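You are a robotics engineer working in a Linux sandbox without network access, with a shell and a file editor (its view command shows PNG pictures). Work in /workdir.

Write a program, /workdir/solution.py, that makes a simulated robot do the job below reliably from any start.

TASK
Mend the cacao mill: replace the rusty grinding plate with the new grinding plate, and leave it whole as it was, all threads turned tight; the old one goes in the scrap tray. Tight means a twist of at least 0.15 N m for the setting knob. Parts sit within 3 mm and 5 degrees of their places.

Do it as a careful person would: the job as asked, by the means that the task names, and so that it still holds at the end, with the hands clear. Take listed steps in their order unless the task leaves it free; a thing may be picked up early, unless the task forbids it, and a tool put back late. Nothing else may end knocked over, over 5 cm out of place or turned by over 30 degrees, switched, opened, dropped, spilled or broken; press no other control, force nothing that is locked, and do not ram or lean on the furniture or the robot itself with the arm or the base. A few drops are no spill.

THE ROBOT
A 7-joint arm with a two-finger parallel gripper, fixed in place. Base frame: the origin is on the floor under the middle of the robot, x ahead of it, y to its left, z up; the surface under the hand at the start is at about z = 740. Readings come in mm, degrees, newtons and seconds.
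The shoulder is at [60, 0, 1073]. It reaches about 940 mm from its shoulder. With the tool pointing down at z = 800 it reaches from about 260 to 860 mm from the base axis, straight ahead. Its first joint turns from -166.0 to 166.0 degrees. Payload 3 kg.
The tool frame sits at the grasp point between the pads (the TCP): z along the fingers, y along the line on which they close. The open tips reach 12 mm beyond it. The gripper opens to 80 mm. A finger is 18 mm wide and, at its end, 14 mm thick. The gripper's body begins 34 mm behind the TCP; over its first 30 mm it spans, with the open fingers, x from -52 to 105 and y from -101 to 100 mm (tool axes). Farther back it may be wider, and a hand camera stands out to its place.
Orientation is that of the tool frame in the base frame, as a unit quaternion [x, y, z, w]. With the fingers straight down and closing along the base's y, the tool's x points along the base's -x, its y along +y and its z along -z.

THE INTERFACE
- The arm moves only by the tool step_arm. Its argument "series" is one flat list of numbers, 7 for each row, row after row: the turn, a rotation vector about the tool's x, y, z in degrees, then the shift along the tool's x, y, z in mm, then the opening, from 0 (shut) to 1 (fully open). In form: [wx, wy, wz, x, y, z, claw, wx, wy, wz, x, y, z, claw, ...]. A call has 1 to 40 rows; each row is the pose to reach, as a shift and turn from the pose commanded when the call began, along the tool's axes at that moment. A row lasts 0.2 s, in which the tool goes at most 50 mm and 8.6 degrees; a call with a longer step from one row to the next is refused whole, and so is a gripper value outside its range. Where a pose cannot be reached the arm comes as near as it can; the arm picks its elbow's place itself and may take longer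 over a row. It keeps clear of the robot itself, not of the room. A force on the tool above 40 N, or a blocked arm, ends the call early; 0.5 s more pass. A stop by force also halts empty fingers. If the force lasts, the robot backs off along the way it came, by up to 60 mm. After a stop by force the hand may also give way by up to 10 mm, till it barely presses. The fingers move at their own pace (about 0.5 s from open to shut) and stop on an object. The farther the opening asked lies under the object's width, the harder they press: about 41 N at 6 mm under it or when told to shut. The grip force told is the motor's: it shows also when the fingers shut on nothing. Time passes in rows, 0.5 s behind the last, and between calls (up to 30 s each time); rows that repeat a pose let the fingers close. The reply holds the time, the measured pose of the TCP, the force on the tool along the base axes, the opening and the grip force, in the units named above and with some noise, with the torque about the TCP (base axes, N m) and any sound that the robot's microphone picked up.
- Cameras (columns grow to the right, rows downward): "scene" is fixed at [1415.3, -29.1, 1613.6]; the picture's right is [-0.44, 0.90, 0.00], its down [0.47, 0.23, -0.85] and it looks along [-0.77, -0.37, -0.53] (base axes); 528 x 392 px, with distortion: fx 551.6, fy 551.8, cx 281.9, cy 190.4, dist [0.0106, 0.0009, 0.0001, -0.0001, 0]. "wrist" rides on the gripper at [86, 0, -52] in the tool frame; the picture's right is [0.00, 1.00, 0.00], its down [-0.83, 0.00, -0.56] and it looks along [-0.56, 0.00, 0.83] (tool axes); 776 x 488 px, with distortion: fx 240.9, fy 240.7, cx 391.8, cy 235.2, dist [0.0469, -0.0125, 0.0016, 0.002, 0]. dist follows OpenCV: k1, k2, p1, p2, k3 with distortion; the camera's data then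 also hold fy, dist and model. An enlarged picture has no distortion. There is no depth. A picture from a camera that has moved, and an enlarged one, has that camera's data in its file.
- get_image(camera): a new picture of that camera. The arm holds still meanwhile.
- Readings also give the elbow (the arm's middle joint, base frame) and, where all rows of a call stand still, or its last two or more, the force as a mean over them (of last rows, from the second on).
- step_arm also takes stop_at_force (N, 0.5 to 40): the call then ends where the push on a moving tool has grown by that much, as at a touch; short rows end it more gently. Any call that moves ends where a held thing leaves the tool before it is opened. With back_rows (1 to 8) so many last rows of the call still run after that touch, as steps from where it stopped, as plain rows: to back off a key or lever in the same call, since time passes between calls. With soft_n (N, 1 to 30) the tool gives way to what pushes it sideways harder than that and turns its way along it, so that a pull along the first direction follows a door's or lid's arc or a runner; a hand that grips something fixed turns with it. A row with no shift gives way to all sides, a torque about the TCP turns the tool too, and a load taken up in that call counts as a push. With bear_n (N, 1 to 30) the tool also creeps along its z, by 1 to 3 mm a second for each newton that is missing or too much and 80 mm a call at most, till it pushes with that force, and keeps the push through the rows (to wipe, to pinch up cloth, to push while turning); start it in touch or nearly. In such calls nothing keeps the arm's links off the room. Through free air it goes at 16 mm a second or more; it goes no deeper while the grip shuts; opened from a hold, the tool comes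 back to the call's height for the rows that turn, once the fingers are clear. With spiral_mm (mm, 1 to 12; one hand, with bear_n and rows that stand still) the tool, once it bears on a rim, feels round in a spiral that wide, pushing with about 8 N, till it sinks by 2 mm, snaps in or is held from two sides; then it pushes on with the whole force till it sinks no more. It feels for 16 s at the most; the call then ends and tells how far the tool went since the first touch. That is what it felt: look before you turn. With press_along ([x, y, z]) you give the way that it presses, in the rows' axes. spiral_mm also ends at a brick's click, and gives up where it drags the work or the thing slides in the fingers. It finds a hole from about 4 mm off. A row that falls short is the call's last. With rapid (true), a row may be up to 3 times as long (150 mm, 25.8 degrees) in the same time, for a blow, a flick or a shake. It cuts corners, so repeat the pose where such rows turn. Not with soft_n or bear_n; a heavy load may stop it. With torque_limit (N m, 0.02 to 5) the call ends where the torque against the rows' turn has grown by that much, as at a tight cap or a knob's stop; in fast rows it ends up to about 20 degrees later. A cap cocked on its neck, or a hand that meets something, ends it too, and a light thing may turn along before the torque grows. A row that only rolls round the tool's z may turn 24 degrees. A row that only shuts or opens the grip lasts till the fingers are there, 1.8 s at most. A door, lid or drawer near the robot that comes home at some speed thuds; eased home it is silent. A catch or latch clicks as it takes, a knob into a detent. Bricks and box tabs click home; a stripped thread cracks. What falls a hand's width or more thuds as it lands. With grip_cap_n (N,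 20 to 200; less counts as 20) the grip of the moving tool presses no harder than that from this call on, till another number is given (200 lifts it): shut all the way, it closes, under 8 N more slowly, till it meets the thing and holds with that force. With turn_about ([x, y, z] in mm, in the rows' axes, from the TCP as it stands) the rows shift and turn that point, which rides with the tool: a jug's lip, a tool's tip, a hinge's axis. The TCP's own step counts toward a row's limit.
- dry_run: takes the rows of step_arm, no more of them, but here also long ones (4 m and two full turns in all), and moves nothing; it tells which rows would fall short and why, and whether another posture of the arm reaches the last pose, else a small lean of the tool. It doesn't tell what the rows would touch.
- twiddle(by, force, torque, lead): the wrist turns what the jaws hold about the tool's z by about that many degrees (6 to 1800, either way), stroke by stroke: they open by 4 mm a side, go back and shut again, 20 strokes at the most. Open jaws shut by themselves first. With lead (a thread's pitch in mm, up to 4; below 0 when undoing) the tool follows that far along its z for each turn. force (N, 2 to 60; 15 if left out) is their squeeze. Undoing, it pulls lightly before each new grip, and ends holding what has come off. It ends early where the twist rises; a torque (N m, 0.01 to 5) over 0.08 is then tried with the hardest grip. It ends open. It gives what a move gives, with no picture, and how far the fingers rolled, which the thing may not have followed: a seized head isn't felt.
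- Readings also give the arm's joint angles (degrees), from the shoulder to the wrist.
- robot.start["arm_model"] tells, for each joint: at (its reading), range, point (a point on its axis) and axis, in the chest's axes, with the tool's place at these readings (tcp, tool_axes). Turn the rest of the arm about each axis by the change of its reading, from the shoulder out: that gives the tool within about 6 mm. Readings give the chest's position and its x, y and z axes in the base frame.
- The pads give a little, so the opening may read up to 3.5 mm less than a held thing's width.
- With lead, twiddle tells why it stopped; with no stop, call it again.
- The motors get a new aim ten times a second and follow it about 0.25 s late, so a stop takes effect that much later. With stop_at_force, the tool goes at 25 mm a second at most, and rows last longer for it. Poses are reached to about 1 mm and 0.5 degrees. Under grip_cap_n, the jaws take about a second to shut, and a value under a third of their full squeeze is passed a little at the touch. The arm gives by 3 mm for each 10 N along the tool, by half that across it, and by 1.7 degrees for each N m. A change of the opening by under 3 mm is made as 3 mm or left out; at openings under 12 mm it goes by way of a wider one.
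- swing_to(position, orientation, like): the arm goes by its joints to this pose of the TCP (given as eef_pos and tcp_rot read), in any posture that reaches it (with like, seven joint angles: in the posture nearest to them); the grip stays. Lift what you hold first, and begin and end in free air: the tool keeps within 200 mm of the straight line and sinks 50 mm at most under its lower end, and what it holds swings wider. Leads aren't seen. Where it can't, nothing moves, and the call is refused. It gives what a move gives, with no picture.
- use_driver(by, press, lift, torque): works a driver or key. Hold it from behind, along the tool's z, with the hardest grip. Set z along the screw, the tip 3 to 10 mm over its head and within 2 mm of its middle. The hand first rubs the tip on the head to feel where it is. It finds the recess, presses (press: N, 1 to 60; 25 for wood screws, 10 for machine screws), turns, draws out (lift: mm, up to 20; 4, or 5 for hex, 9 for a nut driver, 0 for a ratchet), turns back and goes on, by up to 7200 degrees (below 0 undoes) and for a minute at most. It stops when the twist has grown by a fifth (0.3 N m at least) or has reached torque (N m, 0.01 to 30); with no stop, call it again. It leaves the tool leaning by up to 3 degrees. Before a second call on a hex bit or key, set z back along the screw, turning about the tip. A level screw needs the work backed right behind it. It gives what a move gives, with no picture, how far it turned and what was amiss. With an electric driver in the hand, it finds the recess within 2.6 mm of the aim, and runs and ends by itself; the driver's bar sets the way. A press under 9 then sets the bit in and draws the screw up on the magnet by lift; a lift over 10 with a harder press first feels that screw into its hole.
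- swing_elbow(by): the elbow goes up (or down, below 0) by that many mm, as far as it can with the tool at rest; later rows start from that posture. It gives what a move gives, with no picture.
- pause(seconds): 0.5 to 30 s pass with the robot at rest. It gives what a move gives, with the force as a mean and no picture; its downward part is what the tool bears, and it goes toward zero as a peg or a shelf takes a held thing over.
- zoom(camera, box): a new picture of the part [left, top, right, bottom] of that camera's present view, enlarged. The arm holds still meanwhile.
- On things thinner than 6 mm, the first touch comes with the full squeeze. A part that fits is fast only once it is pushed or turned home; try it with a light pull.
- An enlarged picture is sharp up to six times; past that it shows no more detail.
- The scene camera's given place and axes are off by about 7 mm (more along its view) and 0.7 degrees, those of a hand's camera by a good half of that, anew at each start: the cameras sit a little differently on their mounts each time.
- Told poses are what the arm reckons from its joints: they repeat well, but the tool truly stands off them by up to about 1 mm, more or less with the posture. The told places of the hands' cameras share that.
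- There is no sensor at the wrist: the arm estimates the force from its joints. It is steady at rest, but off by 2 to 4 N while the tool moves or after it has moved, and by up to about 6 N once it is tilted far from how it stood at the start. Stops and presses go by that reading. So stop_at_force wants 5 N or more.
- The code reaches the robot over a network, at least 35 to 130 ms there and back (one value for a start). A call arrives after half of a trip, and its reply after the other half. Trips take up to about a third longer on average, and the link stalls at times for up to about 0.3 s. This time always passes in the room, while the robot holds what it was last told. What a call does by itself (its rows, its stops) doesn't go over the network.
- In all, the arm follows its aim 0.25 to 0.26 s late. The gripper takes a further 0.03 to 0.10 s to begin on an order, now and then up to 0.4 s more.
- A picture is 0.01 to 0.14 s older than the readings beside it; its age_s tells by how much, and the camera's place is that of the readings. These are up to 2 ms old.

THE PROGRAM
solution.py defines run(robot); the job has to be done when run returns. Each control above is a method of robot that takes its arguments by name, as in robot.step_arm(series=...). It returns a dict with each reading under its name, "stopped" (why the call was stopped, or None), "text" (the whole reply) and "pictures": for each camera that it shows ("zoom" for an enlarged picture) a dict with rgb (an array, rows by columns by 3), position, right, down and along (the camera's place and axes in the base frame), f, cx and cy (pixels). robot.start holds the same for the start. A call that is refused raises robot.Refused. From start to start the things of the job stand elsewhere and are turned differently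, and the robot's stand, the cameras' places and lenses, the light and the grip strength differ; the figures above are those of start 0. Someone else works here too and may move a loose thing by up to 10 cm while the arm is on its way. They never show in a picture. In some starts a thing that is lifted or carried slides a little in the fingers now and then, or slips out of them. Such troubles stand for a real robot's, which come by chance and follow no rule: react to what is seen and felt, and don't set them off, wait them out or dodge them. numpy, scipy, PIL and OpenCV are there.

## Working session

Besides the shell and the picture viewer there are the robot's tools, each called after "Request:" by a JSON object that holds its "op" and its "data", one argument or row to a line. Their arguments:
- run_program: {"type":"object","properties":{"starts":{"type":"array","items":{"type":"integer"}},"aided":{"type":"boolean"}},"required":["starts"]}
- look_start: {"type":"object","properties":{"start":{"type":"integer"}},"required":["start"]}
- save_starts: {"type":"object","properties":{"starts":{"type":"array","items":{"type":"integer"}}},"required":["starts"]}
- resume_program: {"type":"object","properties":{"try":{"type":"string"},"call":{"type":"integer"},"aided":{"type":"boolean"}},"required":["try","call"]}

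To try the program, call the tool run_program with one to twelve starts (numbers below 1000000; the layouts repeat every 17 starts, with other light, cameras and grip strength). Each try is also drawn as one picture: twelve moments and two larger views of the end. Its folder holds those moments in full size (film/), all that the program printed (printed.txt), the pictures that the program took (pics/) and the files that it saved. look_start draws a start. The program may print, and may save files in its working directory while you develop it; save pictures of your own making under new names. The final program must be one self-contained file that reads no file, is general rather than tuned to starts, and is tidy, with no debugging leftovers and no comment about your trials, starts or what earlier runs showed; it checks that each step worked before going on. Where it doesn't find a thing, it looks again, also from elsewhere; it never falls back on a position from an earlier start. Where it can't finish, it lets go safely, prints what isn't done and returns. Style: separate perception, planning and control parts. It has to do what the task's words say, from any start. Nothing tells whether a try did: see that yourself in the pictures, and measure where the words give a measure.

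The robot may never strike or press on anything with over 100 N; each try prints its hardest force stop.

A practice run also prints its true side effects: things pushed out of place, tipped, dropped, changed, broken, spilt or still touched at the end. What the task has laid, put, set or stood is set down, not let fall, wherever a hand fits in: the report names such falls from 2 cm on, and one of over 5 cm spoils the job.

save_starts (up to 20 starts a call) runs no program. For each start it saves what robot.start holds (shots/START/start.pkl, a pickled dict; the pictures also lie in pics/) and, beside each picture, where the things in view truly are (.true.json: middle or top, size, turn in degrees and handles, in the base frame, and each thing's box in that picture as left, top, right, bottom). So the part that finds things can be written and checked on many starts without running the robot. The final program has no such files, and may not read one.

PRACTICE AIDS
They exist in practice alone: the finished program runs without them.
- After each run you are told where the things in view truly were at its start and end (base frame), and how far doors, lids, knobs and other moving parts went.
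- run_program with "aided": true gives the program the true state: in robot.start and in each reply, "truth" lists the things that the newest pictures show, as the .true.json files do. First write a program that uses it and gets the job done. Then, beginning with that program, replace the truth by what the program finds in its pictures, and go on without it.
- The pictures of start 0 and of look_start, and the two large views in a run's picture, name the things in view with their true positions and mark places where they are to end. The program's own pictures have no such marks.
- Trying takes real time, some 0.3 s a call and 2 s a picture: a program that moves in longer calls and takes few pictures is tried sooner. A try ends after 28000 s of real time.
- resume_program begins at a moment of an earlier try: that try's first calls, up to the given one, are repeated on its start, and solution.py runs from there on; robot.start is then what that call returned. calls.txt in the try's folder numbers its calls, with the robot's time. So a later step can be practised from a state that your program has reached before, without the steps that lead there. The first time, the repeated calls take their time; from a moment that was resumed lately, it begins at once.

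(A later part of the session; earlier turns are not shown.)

```bash
cd /workdir; cat dev/src/30_planning.py
```

```text
# =================================================================================================
# Planning
# =================================================================================================

def excess(values, scale):
    """A cost that grows with the square of what lies above zero."""
    return (np.maximum(0, values) / scale) ** 2


class Kinematics:
    """The arm's joints, from the robot's own model, and balls that cover its links."""

    HAND_LENGTH = 260.0

    def __init__(self, start):
        model = start["arm_model"]
        origin, axes = np.array(start["chest position"]), np.array(start["chest axes"])
        self.at = np.array(model["at"], float)
        self.low, self.high = np.array(model["range"], float).T
        self.points = origin + np.array(model["point"]) @ axes
        self.axes = unit(np.array(model["axis"]) @ axes)
        self.tool = Pose.of_tool(start)
        self.shoulder = self.points[0]

        elbow, wrist, flange = self.points[3], self.points[5], self.points[6]
        hinge, forearm, pitch, spin = self.axes[3:]
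        balls = [(3, elbow + side * hinge, 62) for side in (-40, 40)]
        balls += [(4, wrist - back * forearm, 58) for back in (200, 260, 320)]
        balls += [(4, wrist - back * forearm + side * pitch, 45)
                  for back in (0, 60, 120) for side in (-60, 0, 60)]
        balls += [(5, wrist, 55)] + [(5, flange - back * spin, 56) for back in (50, 100, 130)]
        self.ball_links, self.ball_centres, self.ball_radii = map(np.array, zip(*balls))

    def motions(self, joints):
        """How each link has moved from the model's posture, for rows of joint angles."""
        R, p = np.tile(np.eye(3), (len(joints), 1, 1)), np.zeros((len(joints), 3))
        links = []
        for point, axis, change in zip(self.points, self.axes, np.radians(joints - self.at).T):
            step = Rotation.from_rotvec(change[:, None] * axis).as_matrix()
            p = p + np.einsum("nij,nj->ni", R, point - step @ point)
            R = R @ step
            links.append((R, p))
        return links

    def balls(self, joints):
        links = self.motions(joints)
        return np.stack([links[k][0] @ centre + links[k][1]
                         for k, centre in zip(self.ball_links, self.ball_centres)], axis=1)

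    def bearing(self, point):
        return azimuth(point - self.shoulder)

    def middle_yaw(self, point):
        """The tool's yaw at a point, with the last joint in the middle of its travel."""
        return self.bearing(point) - (self.low[6] + self.high[6]) / 2

    def wound_yaw(self, pose):
        """The tool's yaw, counted within the travel of the last joint."""
        middle = self.middle_yaw(pose.p)
        return middle + wrap(pose.hand_angles[0] - middle)

    def solve(self, poses):
        """Elbow-up joint angles for the poses, and whether each one is reached.

        The hand begins upright and leans by degrees, which keeps the wrist from flipping.
        """
        wrists = np.array([pose @ (0, 0, -self.HAND_LENGTH) for pose in poses])
        angles = np.array([pose.hand_angles for pose in poses])
        joints = np.tile([0.0, 25, 0, 100, 0, 55, 0], (len(poses), 1))
        joints[:, 0] = [self.bearing(pose.p) for pose in poses]
        joints[:, 6] = joints[:, 0] - [self.wound_yaw(pose) for pose in poses]
        relaxing = np.array([0, 0, 0.3, 0, 0.08, 0, 0])
        for share in np.clip(np.linspace(-0.2, 2.0, 26), 0, 1):
            axes = turn("ZYX", angles * [1, -share, share]) @ turn("y", 180)
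            goal = wrists + self.HAND_LENGTH * axes[:, :, 2]
            error, jacobian = self.linearise(joints, goal, axes)
            across = jacobian.transpose(0, 2, 1)
            inverse = across @ np.linalg.inv(jacobian @ across + 1e-3 * np.eye(6))
            drift = -relaxing * np.radians(joints)
            error_left = error - np.einsum("nij,nj->ni", jacobian, drift)
            step = drift + np.einsum("nij,nj->ni", inverse, error_left)
            step /= np.maximum(1, np.abs(step).max(axis=1, keepdims=True) / 0.4)
            joints = np.clip(joints + np.degrees(step), self.low, self.high)
        return joints, np.linalg.norm(error, axis=1) < 0.012

    def linearise(self, joints, goal, axes):
        """The tool's error, with 300 mm counting as a radian, and how the joints change it."""
        links = self.motions(joints)
        R, p = links[-1]
        tcp = R @ self.tool.p + p
        twist = Rotation.from_matrix(axes @ (R @ self.tool.R).transpose(0, 2, 1)).as_rotvec()
        jacobian = np.zeros((len(joints), 6, 7))
        for k, (R, p) in enumerate(links):
            axis = R @ self.axes[k]
            jacobian[:, :3, k] = np.cross(axis, tcp - (R @ self.points[k] + p)) / 300
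            jacobian[:, 3:, k] = axis
        return np.hstack([(goal - tcp) / 300, twist]), jacobian

    def strain(self, joints):
        """A cost for postures near a joint's end, a stretched elbow or a straight wrist."""
        room = np.minimum(joints - self.low, self.high - joints).min(axis=1)
        elbow, wrist = joints[:, 3], np.hypot(joints[:, 5], 0.25 * joints[:, 4])
        cost = excess(35 - room, 15) + excess(65 - elbow, 20) + excess(28 - wrist, 10)
        cost += (joints[:, 2] / 50) ** 2 + (joints[:, 4] / 120) ** 2
        return np.where((room < 8) | (elbow < 31), np.inf, cost)


# Balls (x, y, z, radius in the tool frame) that cover the gripper's body and its camera.
BODY_BALLS = np.array(
    [(0, y, z, r) for y in range(-84, 85, 21) for z, r in ((-54, 21), (-78, 25), (-102, 30))]
    + [(-43, y, z, 12) for y in (-14, 0, 14) for z in (-54, -74)]
    + [(92, 0, -66, 21), (58, 0, -83, 12)], float)


def hand_balls(opening=FULL_OPENING):
    fingers = [(0, side * (opening / 2 + out), z, radius)
               for side in (-1, 1) for out, z, radius in ((5, 2, 12), (14, -20, 14))]
    return np.vstack([BODY_BALLS, fingers])


def body_bottom(hand):
    """The height of the lowest point of the gripper's body and camera."""
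    return ((hand @ BODY_BALLS[:, :3])[:, 2] - BODY_BALLS[:, 3]).min()


def clearance(centres, radii, obstacles):
    """The least gap between balls (rows of them, one row for a pose) and the obstacles."""
    gap = np.full(centres.shape[:-1], 1e3)
    for obstacle in obstacles:
        gap = np.minimum(gap, obstacle.distance(centres) - radii)
    return gap.min(axis=-1)


def hand_gaps(poses, balls, obstacles):
    return clearance(np.array([pose @ balls[:, :3] for pose in poses]), balls[:, 3], obstacles)


def cheapest(options, costs, purpose):
    if not np.isfinite(costs).any():
        raise NoWay(f"no clear way to {purpose}")
    return options[int(np.argmin(costs))]


class Planner:
    """Chooses grips, viewpoints, parking places and routes that are in reach and clear."""

    HAND_GAP, ARM_GAP, ROUTE_GAP = 3.0, 20.0, 22.0
    LEANS = (-45, 30)       # how far the hand may lean when it sets a part down

    def __init__(self, kinematics, bench):
        self.kinematics, self.bench = kinematics, bench

    # --- Costs ---

    def arm_gaps(self, joints):
        obstacles = [*self.bench.obstacles(), self.bench.table]
        return clearance(self.kinematics.balls(joints), self.kinematics.ball_radii, obstacles)

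    def costs(self, options, opening=FULL_OPENING, ignore=(), least_gap=HAND_GAP):
        """The cost of each option, a list of tool poses that all have to be taken."""
        poses = [pose for option in options for pose in option]
        joints, reached = self.kinematics.solve(poses)
        hand = hand_gaps(poses, hand_balls(opening), self.bench.obstacles(ignore))
        arm = self.arm_gaps(joints)
        cost = self.kinematics.strain(joints) + 20 / np.clip(hand, 1, 40) + excess(45 - arm, 12)
        cost[~reached | (hand < least_gap) | (arm < self.ARM_GAP)] = np.inf
        ends = np.cumsum([len(option) for option in options])
        return np.array([part.max() for part in np.split(cost, ends[:-1])])

    def effort(self, poses, others):
        """A small cost for turning the hand between each pose and its counterpart, or one pose."""
        yaw = self.kinematics.wound_yaw
        others = itertools.repeat(others) if isinstance(others, Pose) else others
        return np.array([abs(yaw(a) - yaw(b)) / 180 for a, b in zip(poses, others)])

    def handling(self, part, places, hands, opening=None, least_gap=HAND_GAP):
        """The cost of each hand pose that takes up, or lets go of, the part at its place."""
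        bench = self.bench
        ignore = [RUNNER if part is HOPPER else part]
        if bench.on_spindle(places[0]):
            ignore += bench.mill
        options = [[hand, hand.raised(bench.headroom(part, place))]
                   for place, hand in zip(places, hands)]
        return self.costs(options, opening or part.opening, ignore, least_gap)

    # --- Where to look from ---

    def viewpoints(self, point, distance, count, now, used=(), leans=(-40, -20, 0, 15),
                   facing=None, loaded=False):
        """Tool poses that show a point clear of the fingers and their load, from unused sides."""
        if loaded:
            sights = [(-14, 30), (-14, -30)]
        else:
            sights = [(-18, 0), (-4, 0)] if distance < 400 else [(-18, 0)]
        poses = []
        for yaw, lean, sight in itertools.product(ANY_YAW, leans, sights):
            R = Pose.hand((0, 0, 0), yaw, lean).R
            poses.append(Pose(point - R @ (CAMERA_AT + distance * turn("yx", sight) @ UP), R))
        costs = self.costs([[pose] for pose in poses]) + 0.3 * self.effort(poses, now)
        gaps = hand_gaps(poses, hand_balls(), self.bench.obstacles())
        costs[gaps < (100 if loaded else 30)] = np.inf
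        if facing is not None:
            costs += [abs(wrap(pose.hand_angles[0] - facing)) / 30 for pose in poses]
        chosen = []
        for _ in range(count):
            repeats = [sum(3 * math.exp(-(pose.angle_to(other) / 70) ** 2)
                           for other in (*used, *chosen)) for pose in poses]
            chosen.append(cheapest(poses, costs + repeats, "look"))
        return sorted(chosen, key=self.kinematics.wound_yaw)

    # --- How to take hold ---

    def grip(self, part, now, seats=()):
        """The best grip on an upright part, which also suits one of the seats; or None."""
        at = self.bench.where[part]
        if at.tilt > UPRIGHT or part in self.bench.fallen:
            return None
        hands = []
        for yaw, lean in itertools.product(part.grip_yaws, part.leans):
            rise = 0.1 * abs(lean) if part is RUNNER else 0     # keeps the tips off its shoulder
            hands.append(Pose.hand(at @ (0, 0, part.grip_height + rise), at.yaw + yaw, lean))
        costs = self.handling(part, [at] * len(hands), hands) + 0.3 * self.effort(hands, now)
        costs += [abs(hand.hand_angles[1] - part.leans[0]) / 15 for hand in hands]
        if part is CRANK:
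            costs[1] += 1       # rather with its arm on the camera's side
        later = []
        for seat in seats:
            fitting = [seat @ at.inverse() @ hand for hand in hands]
            later.append(self.handling(part, [seat] * len(hands), fitting)
                         + self.effort(hands, fitting))
        if later:
            costs += np.min(later, axis=0)

        # A plate that lies awkwardly is better laid down afresh first.
        limit = 12 if part is NEW_PLATE and not self.bench.on_spindle(at) else np.inf
        return hands[int(costs.argmin())] if costs.min() < limit else None

    def any_grip(self, part, at):
        """A grip that serves to lay a fallen, tilted or awkwardly placed part down afresh."""
        height = part.grip_height - 2 if part in PLATES else part.grip_height
        places = [((0, 0, height), part.grip_yaws, 0)]
        places += [(handle, ANY_YAW, 2) for handle in part.handles]
        floor, hands, costs = part.bottom(at), [], []
        for (point, yaws, cost), lean in itertools.product(places, range(-180, 180, 5)):
            for hand in (at @ Pose.hand(point, yaw, lean) for yaw in yaws):
                yaw, slant, roll = hand.hand_angles
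                if abs(slant) >= 62 or abs(roll) >= 15:
                    continue
                for short in (0, 6):
                    grip = Pose.hand(hand @ (0, 0, -short), yaw, slant)
                    tips = grip @ [(-9, 0, 12), (9, 0, 12)]
                    grip = grip.raised(max(0, floor + 1.5 - tips[:, 2].min()))
                    if body_bottom(grip) > floor + 5:
                        hands.append(grip)
                        costs.append(cost + short + math.hypot(1, lean / 10) + abs(roll) / 3)
        if hands:
            costs += self.handling(part, [at] * len(hands), hands, part.opening - 10, least_gap=0)
        return cheapest(hands, costs, f"take the {part.name}")

    def righting(self, at):
        """The grip on the toppled hopper, and the angle by which to swing it up."""
        lying = Pose(at.p, turn("ZY", (azimuth(at.R[:, 2]), at.tilt)))
        options = [(lying @ Pose.hand((0, 0, 48), yaw, lean * way), at.tilt - left)
                   for yaw, way in ((0, 1), (180, -1)) for lean in range(30, 101, 10)
                   for left in (0, 10, 20, 30)]
        paths = [self.swing(at, grip, angle, 4) for grip, angle in options]
        costs = self.costs([[path[0].raised(Bench.HOVER), *path] for path in paths],
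                           ignore=(RUNNER,))
        costs += [excess(at.tilt - angle, 12) for _, angle in options]
        costs[[min(map(body_bottom, path)) < TOPPLED.bottom(at) + 8 for path in paths]] = np.inf
        return cheapest(options, costs, "stand the runner up")

    @staticmethod
    def swing(at, grip, angle, count):
        """Hand poses that swing the toppled hopper up, about the rim of the runner's foot."""
        toward = azimuth(at.R[:, 2])
        foot = at.p + turn("ZY", (toward, at.tilt)) @ (28, 0, -3)
        return [Pose(foot + 10 * share * UP, tipped(toward, -angle * share)) @ grip.shifted(-foot)
                for share in np.linspace(0, 1, count)]

    # --- Where to set down ---

    def attitude(self, part, hold):
        """The most upright pose that the hand can give the held part on a level top at z = 0."""
        lean = math.degrees(math.atan2(-hold.R[0, 2], -hold.R[2, 2]))
        pose = Pose(R=hold.R.T @ turn("y", lean - np.clip(lean, *self.LEANS)) @ hold.R)
        return pose.raised(-part.bottom(pose))

    def parking(self, part, now, hold, taken=()):
        """A free place on the board for the held part, out of the way of the work."""
        at, attitude = now @ hold, self.attitude(part, hold)
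        yaw = now.hand_angles[0] - (attitude @ hold.inverse()).hand_angles[0]
        lying = attitude.tilt > 25      # it may then fall on its side again, and need another grip
        widest = 180 if lying else 90 if part in (CRANK, *PLATES) or at.tilt > UPRIGHT else 0
        centres = grid(self.bench.where[STAND].p, 440, 40 if lying else 20)
        options = []
        for spin in range(-widest, widest + 1, 45):
            costs = self.crowding(part, centres, yaw + spin, taken)
            costs += np.linalg.norm((centres - at.p)[:, :2], axis=1) / 150 + abs(spin) / 180
            options += [(cost, Pose.level(centre, yaw + spin) @ attitude)
                        for cost, centre in zip(costs, centres) if np.isfinite(cost)]
        if not options:
            raise Trouble(f"no free place for the {part.name}")
        costs, places = zip(*sorted(options, key=lambda option: option[0])[:400])
        hands = [place @ hold.inverse() for place in places]
        costs = costs + self.handling(part, places, hands)
        if lying:
            lean = max(self.LEANS) if hands[0].hand_angles[1] < 0 else min(self.LEANS)
            again = [Pose.hand(hand.p, hand.hand_angles[0], lean) for hand in hands]
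            costs += np.minimum(self.handling(part, places, again), 30)
        return cheapest(places, costs, f"set the {part.name} down")

    def crowding(self, part, centres, yaw, taken):
        """The cost of standing the part at each of the centres, by what is round it."""
        bench, footprint = self.bench, np.array(part.footprint)
        feet, radii = centres[:, None] + (footprint * (1, 1, 0)) @ turn("z", -yaw), footprint[:, 2]
        kept_free = [Drum(55, 0, 20, pose=pose) for pose in (*taken, bench.where[TRAY])]
        gap = clearance(feet + 5 * UP, radii, bench.obstacles() + kept_free)
        edge = (bench.margins(feet).min(axis=-1) - radii).min(axis=1)
        reach = np.linalg.norm((centres - self.kinematics.shoulder)[:, :2], axis=1)
        costs = excess(70 - gap, 25) + excess(50 - edge, 20)

        # The leaning hand that carries a plate needs room.
        room = 200 if part is RUNNER else 150
        for thing in (TRAY, NEW_PLATE) if part in (KNOB, CRANK) else (TRAY, NEW_PLATE, STAND):
            if thing in bench.where:
                costs += excess(room - np.linalg.norm(centres - bench.where[thing].p, axis=1), 40)
        return np.where((edge > 15) & (gap > 20) & (reach > 330) & (reach < 830), costs, np.inf)

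    def tray_place(self, part, now, hold, opening):
        """The best place in the tray for the held part; or None."""
        tray = self.bench.where[TRAY]
        places = [Pose.level(tray @ (x, y, TRAY_FLOOR), yaw) for yaw in range(0, 360, 10)
                  for x in (-16, 0, 16) for y in (-16, 0, 16)]
        hands = [place @ hold.inverse() for place in places]
        costs = self.handling(part, places, hands, opening) + self.effort(hands, now)
        costs += [apart(place.p, tray.p) / 20 for place in places]
        return places[int(costs.argmin())] if np.isfinite(costs).any() else None

    def seat(self, part, now, hold):
        """The seat that the held part can best be brought to; or None."""
        seats = self.bench.seats(part)
        hands = [seat @ hold.inverse() for seat in seats]
        costs = self.handling(part, seats, hands) + self.effort(hands, now)
        return seats[int(costs.argmin())] if np.isfinite(costs).any() else None

    # --- How to get there.  A waypoint is (x, y, z, yaw, lean, roll). ---

    def route(self, start, start_yaw, goal, balls):
        """Tool poses along the shortest clear way, one for a row."""
        first = np.r_[start.p, start_yaw, start.hand_angles[1:]]
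        last = np.r_[goal.p, self.kinematics.wound_yaw(goal), goal.hand_angles[1:]]
        obstacles = [*self.bench.obstacles(), self.bench.table]
        end_gaps = np.minimum(hand_gaps([start, goal], balls, obstacles) - 2, 10)
        least_bend = min(50, self.kinematics.solve([start, goal])[0][:, 3].min() - 3)

        @functools.cache
        def is_clear(a, b):
            steps = np.linspace(a, b, 2 + int(self.rows(np.subtract(b, a)) * 2))
            poses = [Pose.hand(step[:3], *step[3:]) for step in steps]
            wanted = self.ROUTE_GAP
            for end, gap in zip((first, last), end_gaps):
                away = np.hypot(*(steps - end)[:, :2].T) + np.abs(steps - end)[:, 3:].sum(axis=1)
                wanted = np.minimum(wanted, gap + 0.15 * away)
            if (hand_gaps(poses, balls, obstacles) < wanted).any():
                return False
            joints, reached = self.kinematics.solve(poses[::-2])
            smooth = np.abs(np.diff(joints, axis=0)).max(initial=0) < 30
            return (smooth and reached.all() and joints[:, 3].min() > least_bend
                    and self.arm_gaps(joints).min() > self.ARM_GAP)

        for way in self.ways(first, last):
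            legs = [(a, b) for a, b in zip(way, way[1:]) if (a != b).any()]
            if all(is_clear(tuple(a), tuple(b)) for a, b in legs):
                return [pose for a, b in legs for pose in self.leg(a, b)]
        raise NoWay("no clear route")

    def ways(self, first, last):
        """Lists of waypoints that go up, across (perhaps round a corner) and down; short first."""
        up, middle = np.r_[UP, 0, 0, 0], (first + last) / 2
        outward = np.r_[heading(self.kinematics.bearing(middle[:3])), 0, 0, 0]
        corners = [[]] + [[middle * [1, 1, 1, 1, lean, 1] + rise * up + out * outward]
                          for rise in (0, 60, 120, 200, 300) for out in (0, -70, -150, 70)
                          for lean in (1, 0)]
        lifts = (0, 20, 45, 80, 120, 170, 230)
        ways = [np.array([first, first + rise * up, *corner, last + fall * up, last])
                for corner in corners for rise in lifts for fall in lifts]
        ways.sort(key=lambda way: sum(map(self.rows, np.diff(way, axis=0))) + 4 * len(way))
        return ways

    @staticmethod
    def rows(change):
        """How many rows the change between two waypoints takes at travelling speed."""
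        return max(np.linalg.norm(change[:3]) / 28, np.abs(change[3:]).sum() / 7.5)

    def leg(self, first, last):
        """Poses from one waypoint to the next, easing in and out."""
        middles = np.arange(math.ceil(self.rows(last - first)) + 2) + 0.5
        steps = np.minimum(np.minimum(middles, middles[::-1]), 2)
        shares = np.cumsum(steps) / steps.sum()
        return [Pose.hand(at[:3], *at[3:]) for at in first + shares[:, None] * (last - first)]
```

```bash
cd /workdir; cat dev/src/40_control.py; sed -n 1,330p dev/src/50_task.py
```

```text
# =================================================================================================
# Control
# =================================================================================================

class Arm:
    """Moves the tool and works the fingers, and keeps the newest readings."""

    TOUCH, BEARING = 5.0, 8.0       # forces

    def __init__(self, robot):
        self.robot = robot
        self.held = self.hold = None    # the part in the fingers, and its pose in the tool frame
        self.read(robot.start)
        self.aim, self.aim_opening = self.pose, FULL_OPENING    # what is commanded

    def read(self, reply):
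        self.pose = Pose.of_tool(reply)
        self.joints = np.array(reply["joint angles"], float)
        self.force = np.array(reply.get("mean force") or reply["ft_force"], float)
        self.opening = reply["opening"]
        self.stopped = reply["stopped"]
        if self.held and self.opening < 0.6 * self.held.width:
            part, self.held, self.aim = self.held, None, self.pose
            raise Slipped(part, self.pose @ self.hold)

    def follow(self, poses, **options):
        """Runs through the poses, one for a row.  Tells whether the last one was reached."""
        while poses:
            rows = self.rows(poses[:40])
            self.read(self.robot.step_arm(series=np.ravel(rows).tolist(), **options))
            self.aim, poses = poses[len(rows) - 1], poses[len(rows):]
            if self.stopped or self.aim.distance_to(self.pose) > 8:
                self.aim = self.pose
                return False
            # Rows count from the commanded pose, which is not told: in free air, the measured
            # one keeps the reckoning of it from drifting.
            if np.linalg.norm(self.force) < 7 and not options:
                self.aim = self.aim.toward(self.pose, 0.3)
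        return True

    def rows(self, poses):
        """The rows for as many of the poses as one call can take."""
        back, claw, rows = self.aim.inverse(), np.clip(self.aim_opening / FULL_OPENING, 0, 1), []
        for pose in poses:
            change = back @ pose
            twist = Rotation.from_matrix(change.R).as_rotvec(degrees=True)
            if rows and np.linalg.norm(twist) > 120:
                break
            rows.append([*twist, *change.p, claw])
        return rows

    def line(self, goal, step=12.0, **options):
        """A straight move, `step` mm for a row."""
        count = math.ceil(max(1, self.aim.distance_to(goal) / step, self.aim.angle_to(goal) / 5))
        poses = [self.aim.toward(goal, (k + 1) / count) for k in range(count)]
        return self.follow(poses + [goal], **options)

    def rise(self, by, step=12.0):
        self.line(self.aim.raised(by), step)

    def settle(self, goal):
        """Trims the aim till the measured pose is at the goal."""
        for _ in range(5):
            self.line(goal)
            if goal.distance_to(self.pose) < 0.45 and goal.angle_to(self.pose) < 0.3:
                break

    def feel(self, goal, step=2.0):
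        """Moves toward the goal till something is in the way.  Tells whether it got there."""
        for _ in range(8):
            before = self.pose
            if self.line(goal, step, stop_at_force=self.TOUCH):
                return True
            if before.distance_to(self.pose) < 1.0:     # else the force reading may have wandered
                break
        return False

    def height_over(self, pose):
        return self.pose.p[2] - pose.p[2]

    def spiral(self, width):
        """Presses straight down and feels round for a hole."""
        down = (self.aim.R.T @ -UP).tolist()
        self.follow([self.aim] * 10, bear_n=self.BEARING, spiral_mm=width, press_along=down)
        self.aim = self.pose

    def roll(self, by):
        """Turns the upright hand about its own axis, anticlockwise as seen from above."""
        count = math.ceil(abs(by) / 20) + 1
        poses = [self.aim.spun(-by * (k + 1) / count) for k in range(count)]
        self.follow(poses + poses[-1:])

    def jaws(self, opening):
        """Sets the fingers that wide, which lets go of what they held."""
        self.held, self.aim_opening = None, opening
        self.follow([self.aim] * 4)

    def shut(self):
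        self.jaws(0.0)

    def twiddle(self, **options):
        """Turns what is between the fingers, stroke by stroke.  Tells why it ended early."""
        reply = self.robot.twiddle(**options)
        self.read(reply)
        self.aim = self.pose
        self.aim_opening = 0.0 if reply["finger_force"] > 5 else self.opening
        return self.stopped or ""


# =================================================================================================
# The job
# =================================================================================================

class Job:
    """Takes the mill apart and puts it together again, checking each step."""

    TRIES = 8
    KNOB_TWIST = 0.3        # twice what counts as tight
    KNOB_SQUEEZE = 30.0
    TRAY_OPENING = 66.0     # frees a plate, yet fits between the tray's walls
    DRAG = 1.6              # how far the tightening knob takes the crank round with it

    def __init__(self, robot):
        self.robot, self.bench, self.arm = robot, Bench(), Arm(robot)
        self.kinematics = Kinematics(robot.start)
        self.planner = Planner(self.kinematics, self.bench)
        self.eyes = Eyes(robot, self.arm, self.bench)
        self.lost = None    # a part that has to be looked for before anything else
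        self.swings = itertools.cycle((None, 0, 45, -90, 135, -180))
        self.steps = [
            ("find the mill, the tray and the new plate", self.survey),
            ("unscrew the setting knob", lambda: self.take_off(KNOB)),
            ("take off the crank", lambda: self.take_off(CRANK)),
            ("take off the runner and hopper", lambda: self.take_off(RUNNER)),
            ("put the rusty plate in the scrap tray", self.scrap),
            ("fit the new plate", lambda: self.put_on(NEW_PLATE)),
            ("fit the runner and hopper", self.fit_runner),
            ("fit the crank", lambda: self.put_on(CRANK)),
            ("screw the setting knob tight", self.screw_on),
            ("see that the rusty plate is still in the tray", self.review),
        ]

    def mend(self):
        while self.steps:
            name, step = self.steps[0]
            self.persist(step)
            print("Done:", name)
            del self.steps[0]

    def persist(self, step):
        """Takes a step up again, from what is then seen, after a slip or another setback."""
        for _ in range(self.TRIES):
            try:
                self.recover()
                return step()
            except (Trouble, self.robot.Refused) as trouble:
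                print("Setback:", trouble)
                if isinstance(trouble, Slipped):
                    self.lose(trouble.part, trouble.pose)
                elif not self.arm.held:
                    self.lost = self.lost or next(iter(self.bench.fallen), None)
                self.back_off()
        raise Trouble("too many setbacks")

    def lose(self, part, pose):
        """Notes that a part has left the fingers at a pose, and has to be looked for."""
        self.bench.note(part, self.bench.rests(part, Pose.level(pose.p, pose.yaw))[0])
        self.bench.fallen.add(part)
        self.lost = part

    def recover(self):
        """Looks for the part that has been lost from sight, if there is one."""
        if self.lost:
            self.find(self.lost)
            self.lost = None

    def give_up(self):
        """Sets down what is held, on a free spot or else right below, and takes the hand clear."""
        for action in (self.park, self.let_go):
                if self.arm.held:
                    action()
            self.back_off()

    # --- The steps ---

    def survey(self):
        bench, eyes = self.bench, self.eyes
        eyes.mount = Pose()
        self.sight_mill()
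        self.close_in()
        views = self.calibrate()
        self.overlook()
        views.append(eyes.wide())
        self.note_mill(views[-1], bench.where[STAND])
        bench.board = board_edges(views, bench.where[STAND])
        self.note_crank()
        self.find(TRAY)
        self.find(NEW_PLATE)

    def take_off(self, part):
        self.fetch(part)
        self.park()

    def scrap(self):
        """Lays the rusty plate in the tray, which is looked at again from right above it."""
        arm, bench = self.arm, self.bench
        if bench.lies_in_tray(OLD_PLATE):
            return
        self.fetch(OLD_PLATE)
        for _ in range(4):
            tray = bench.where[TRAY]
            place = self.planner.tray_place(OLD_PLATE, arm.pose, arm.hold, self.TRAY_OPENING)
            if place is None:
                self.park()
                raise Trouble("the tray is out of reach with this grip")
            self.carry(place)
            self.keep_track(TRAY, slack=12)
            if tray.is_near(bench.where[TRAY], 8, 8):
                self.set_down(place.shifted(bench.where[TRAY].p - tray.p), self.TRAY_OPENING)
                break
        if not bench.lies_in_tray(OLD_PLATE):
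            raise Trouble("the rusty plate does not lie in the tray")

    def put_on(self, part):
        bench = self.bench
        if not bench.is_seated(part):
            self.fetch(part, bench.seats(part))
            self.release(part, self.insert(part))
        if not bench.is_seated(part):
            raise Trouble(f"the {part.name} does not sit in its place")

    def fit_runner(self):
        """Puts the runner on, and sees to it that the hopper sits straight on it."""
        arm, bench = self.arm, self.bench
        for attempt in range(self.TRIES):
            if arm.held:
                self.put_on(RUNNER)
            elif RUNNER in bench.fallen or bench.where[RUNNER].tilt > UPRIGHT:
                self.take_off(RUNNER)
            hopper, runner = self.sight_hopper(), bench.where[RUNNER]
            leeway = 2.5 if attempt or bench.on_spindle(runner) else 1.5
            if hopper.tilt < 4 and apart(hopper.p, runner.p) < leeway:
                if bench.is_seated(RUNNER):
                    return
                self.put_on(RUNNER)
            elif bench.on_spindle(runner):
                self.take_off(RUNNER)
            else:
                self.straighten(hopper)
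        raise Trouble("the hopper sits askew")

    def screw_on(self):
        arm, bench = self.arm, self.bench
        self.fetch(KNOB, bench.seats(KNOB))
        at = self.insert(KNOB)
        arm.jaws(KNOB.opening)
        bench.note(KNOB, at)
        tight = self.turn_knob(1, until="torque asked", torque=self.KNOB_TWIST)
        self.release(KNOB, bench.where[KNOB])
        if not (tight and bench.is_seated(KNOB)):
            raise Trouble("the setting knob did not screw home")

    def review(self):
        """Sees that the rusty plate has not been moved out of the tray, and ends clear of all."""
        if not self.arm.held:
            self.overlook()
            self.keep_track(TRAY, slack=12)
            self.keep_track(OLD_PLATE)
        self.scrap()
        self.overlook()

    # --- Looking ---

    def sight_mill(self):
        """Finds the mill roughly: with the fixed camera, or else with the hand looking about."""
        level = self.bench.level
        centres = grid(level * UP, 1000, 12)
        for swing in itertools.islice(self.swings, 6):
            if swing:
                ahead = np.clip(self.kinematics.bearing(self.arm.pose.p) + swing, -140, 140)
                self.travel(Pose.hand(520 * heading(ahead) + (level + 430) * UP, ahead, -20))
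            view = self.eyes.scene() if swing is None else self.eyes.wide()
            mill = spot_mill(view, centres)
            if mill:
                return self.note_mill(view, mill)
        raise Trouble("the mill is not in sight")

    def close_in(self):
        """Looks at the mill from side after side, till it and the leaflet are made out."""
        bench, eyes = self.bench, self.eyes
        used, seen = [], False
        while len(used) < 5 and not (seen and LEAFLET in bench.where):
            used.append(self.overlook(used))
            view = eyes.wide()
            mill = spot_mill(view, grid(bench.where[STAND].p, 200, 6), least=0.25)
            if mill:
                self.note_mill(view, mill)
                eyes.cast = view.cast
                seen = eyes.confirm(STAND, slack=12)
        if not seen:
            raise Trouble("the mill is not where it seemed to be")

    def note_mill(self, view, mill):
        """Notes the mill with all its parts, and the leaflet beside it, as a picture shows them."""
        bench = self.bench
        view.cast = colour_cast(view, mill)
        bench.note(STAND, mill)
        bench.crank_turn = spot_crank_turn(view, mill)
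        bench.where.pop(RUNNER, None)
        for part in (OLD_PLATE, RUNNER, CRANK, KNOB):
            bench.note(part, bench.seats(part)[0])
        self.eyes.note(LEAFLET, spot_leaflet(view, mill, bench.where.get(LEAFLET)))

    def note_crank(self):
        """Measures how the crank stands, so that it can be left the same way."""
        bench = self.bench
        self.find(CRANK)
        bench.crank_turn = bench.where[CRANK].yaw - bench.where[STAND].yaw
        if abs(wrap(bench.crank_turn, 90)) < 3:     # square with the stand, as far as can be seen
            bench.crank_turn -= wrap(bench.crank_turn, 90)
        bench.note(RUNNER, bench.seats(RUNNER)[0])
        bench.crank_turn += self.DRAG

    def overlook(self, used=()):
        """Goes to where the whole board is in sight, and gives that pose."""
        leaflet = self.bench.where.get(LEAFLET)
        [pose] = self.planner.viewpoints(
            self.bench.where[STAND].p, 430, 1, self.arm.pose, used, leans=(-20, -10, 0),
            facing=leaflet.yaw - 90 if leaflet else None)
        self.travel(pose)
        return pose

    def calibrate(self):
        """Finds how the hand's camera truly sits.  Gives the wide views taken on the way."""
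        bench, eyes = self.bench, self.eyes
        stand, close, wide = bench.where[STAND], [], []
        for pose in self.planner.viewpoints(stand.p, 270, 4, self.arm.pose):
            self.travel(pose)
            wide.append(eyes.wide())
            close.append(eyes.close(STAND, stand, 10))
        mount, stand, support = fit_mount(close, stand, bench.obstacles(ignore=(STAND,)))
        if support < 0.5:
            raise Trouble("the views of the mill's stand don't agree")
        eyes.mount, bench.level = mount, stand.p[2]
        bench.note(STAND, stand)
        for view in wide:
            view.camera = view.camera @ mount
        return wide

    def keep_track(self, thing, **options):
        if not self.eyes.confirm(thing, **options):
            self.find(thing)

    def check_mill(self):
        """Looks where the mill is.  Where the held crank hides the stand, the hopper tells."""
        if self.eyes.confirm(STAND):
            return
        hopper = self.arm.held is CRANK and self.eyes.hopper(self.bench.where[RUNNER])
        if not hopper or apart(hopper.p, self.bench.where[STAND].p) > 4:
            self.find(STAND)

    def sight_hopper(self):
        """The hopper's pose, from a close look at it and the runner."""
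        arm, bench, used = self.arm, self.bench, []
        for attempt in range(3):
            if attempt or apart(arm.pose.p, bench.where[RUNNER].p) > 30:
                rim = bench.where[RUNNER] @ (0, 0, HOPPER.grip_height)
                used += self.planner.viewpoints(rim, 170, 1, arm.pose, used)
                self.travel(used[-1])
            self.keep_track(RUNNER)
            hopper = self.eyes.hopper(bench.where[RUNNER])
            if hopper:
                return hopper
        raise Trouble("the hopper is not on the runner")

    def find(self, thing):
        """Looks for a thing where it was last, then all over the board: from here and elsewhere."""
        arm, bench = self.arm, self.bench
        everywhere = (bench.where[STAND].p, 560)
        looks = [(*everywhere, None)]       # centre, radius, and the distance to look from
        if thing in bench.where:
            last_place = np.r_[bench.where[thing].p[:2], bench.level]
            near = (last_place, 230 if thing in bench.fallen else 170)
            looks = [(*near, None), (*near, 260), (*near, 260)]
        used, loaded = [arm.pose], arm.held is not None
        for centre, radius, distance in looks + [(*everywhere, 430)] * 4:
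            if distance:
                distance += 50 if loaded else 0
                with contextlib.suppress(NoWay):
                    used += self.planner.viewpoints(centre, distance, 1, arm.pose, used,
                                                    loaded=loaded)
                    self.travel(used[-1])
            if self.eyes.search(thing, centre, radius):
                return
        if thing.blobs:
            bench.fallen.add(thing)
        raise Trouble(f"the {thing.name} is not to be found")

    # --- Moving about ---

    @property
    def hand_yaw(self):
        """The hand's yaw, counted along the last joint's travel."""
        about = self.kinematics.bearing(self.arm.pose.p) - self.arm.joints[6]
        return about + wrap(self.arm.aim.hand_angles[0] - about)

    def travel(self, goal):
        arm = self.arm
        balls = hand_balls(max(arm.opening, arm.aim_opening))
        if arm.held:
            load = np.array(arm.held.balls, float)
            balls = np.vstack([balls, np.c_[arm.hold @ load[:, :3], load[:, 3]]])
        if not arm.follow(self.planner.route(arm.aim, self.hand_yaw, goal, balls) + [goal]):
            raise Trouble(f"the arm did not get through ({arm.stopped or 'it fell short'})")

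    def carry(self, place):
        """Brings the held part over a place."""
        hand = place @ self.arm.hold.inverse()
        self.travel(hand.raised(self.bench.headroom(self.arm.held, place)))

    def back_off(self):
        """Takes the hand straight up, clear of the spindle and of what lies on the board."""
        arm, bench = self.arm, self.bench
        if not arm.held:
            arm.jaws(max(arm.opening, self.TRAY_OPENING))
        lowest = (arm.pose @ arm.hold).p[2] if arm.held else arm.pose.p[2] - 15
        near_mill = STAND in bench.where and apart(arm.pose.p, bench.where[STAND].p) < 70
        clear = bench.level + (SPINDLE_TOP + 25 if near_mill else 60)
        try:
            arm.rise(max(clear - lowest, 0), step=8)
        except Slipped as slip:
            self.lose(slip.part, slip.pose)
            self.back_off()

    # --- Taking parts up ---

    def fetch(self, part, seats=()):
```

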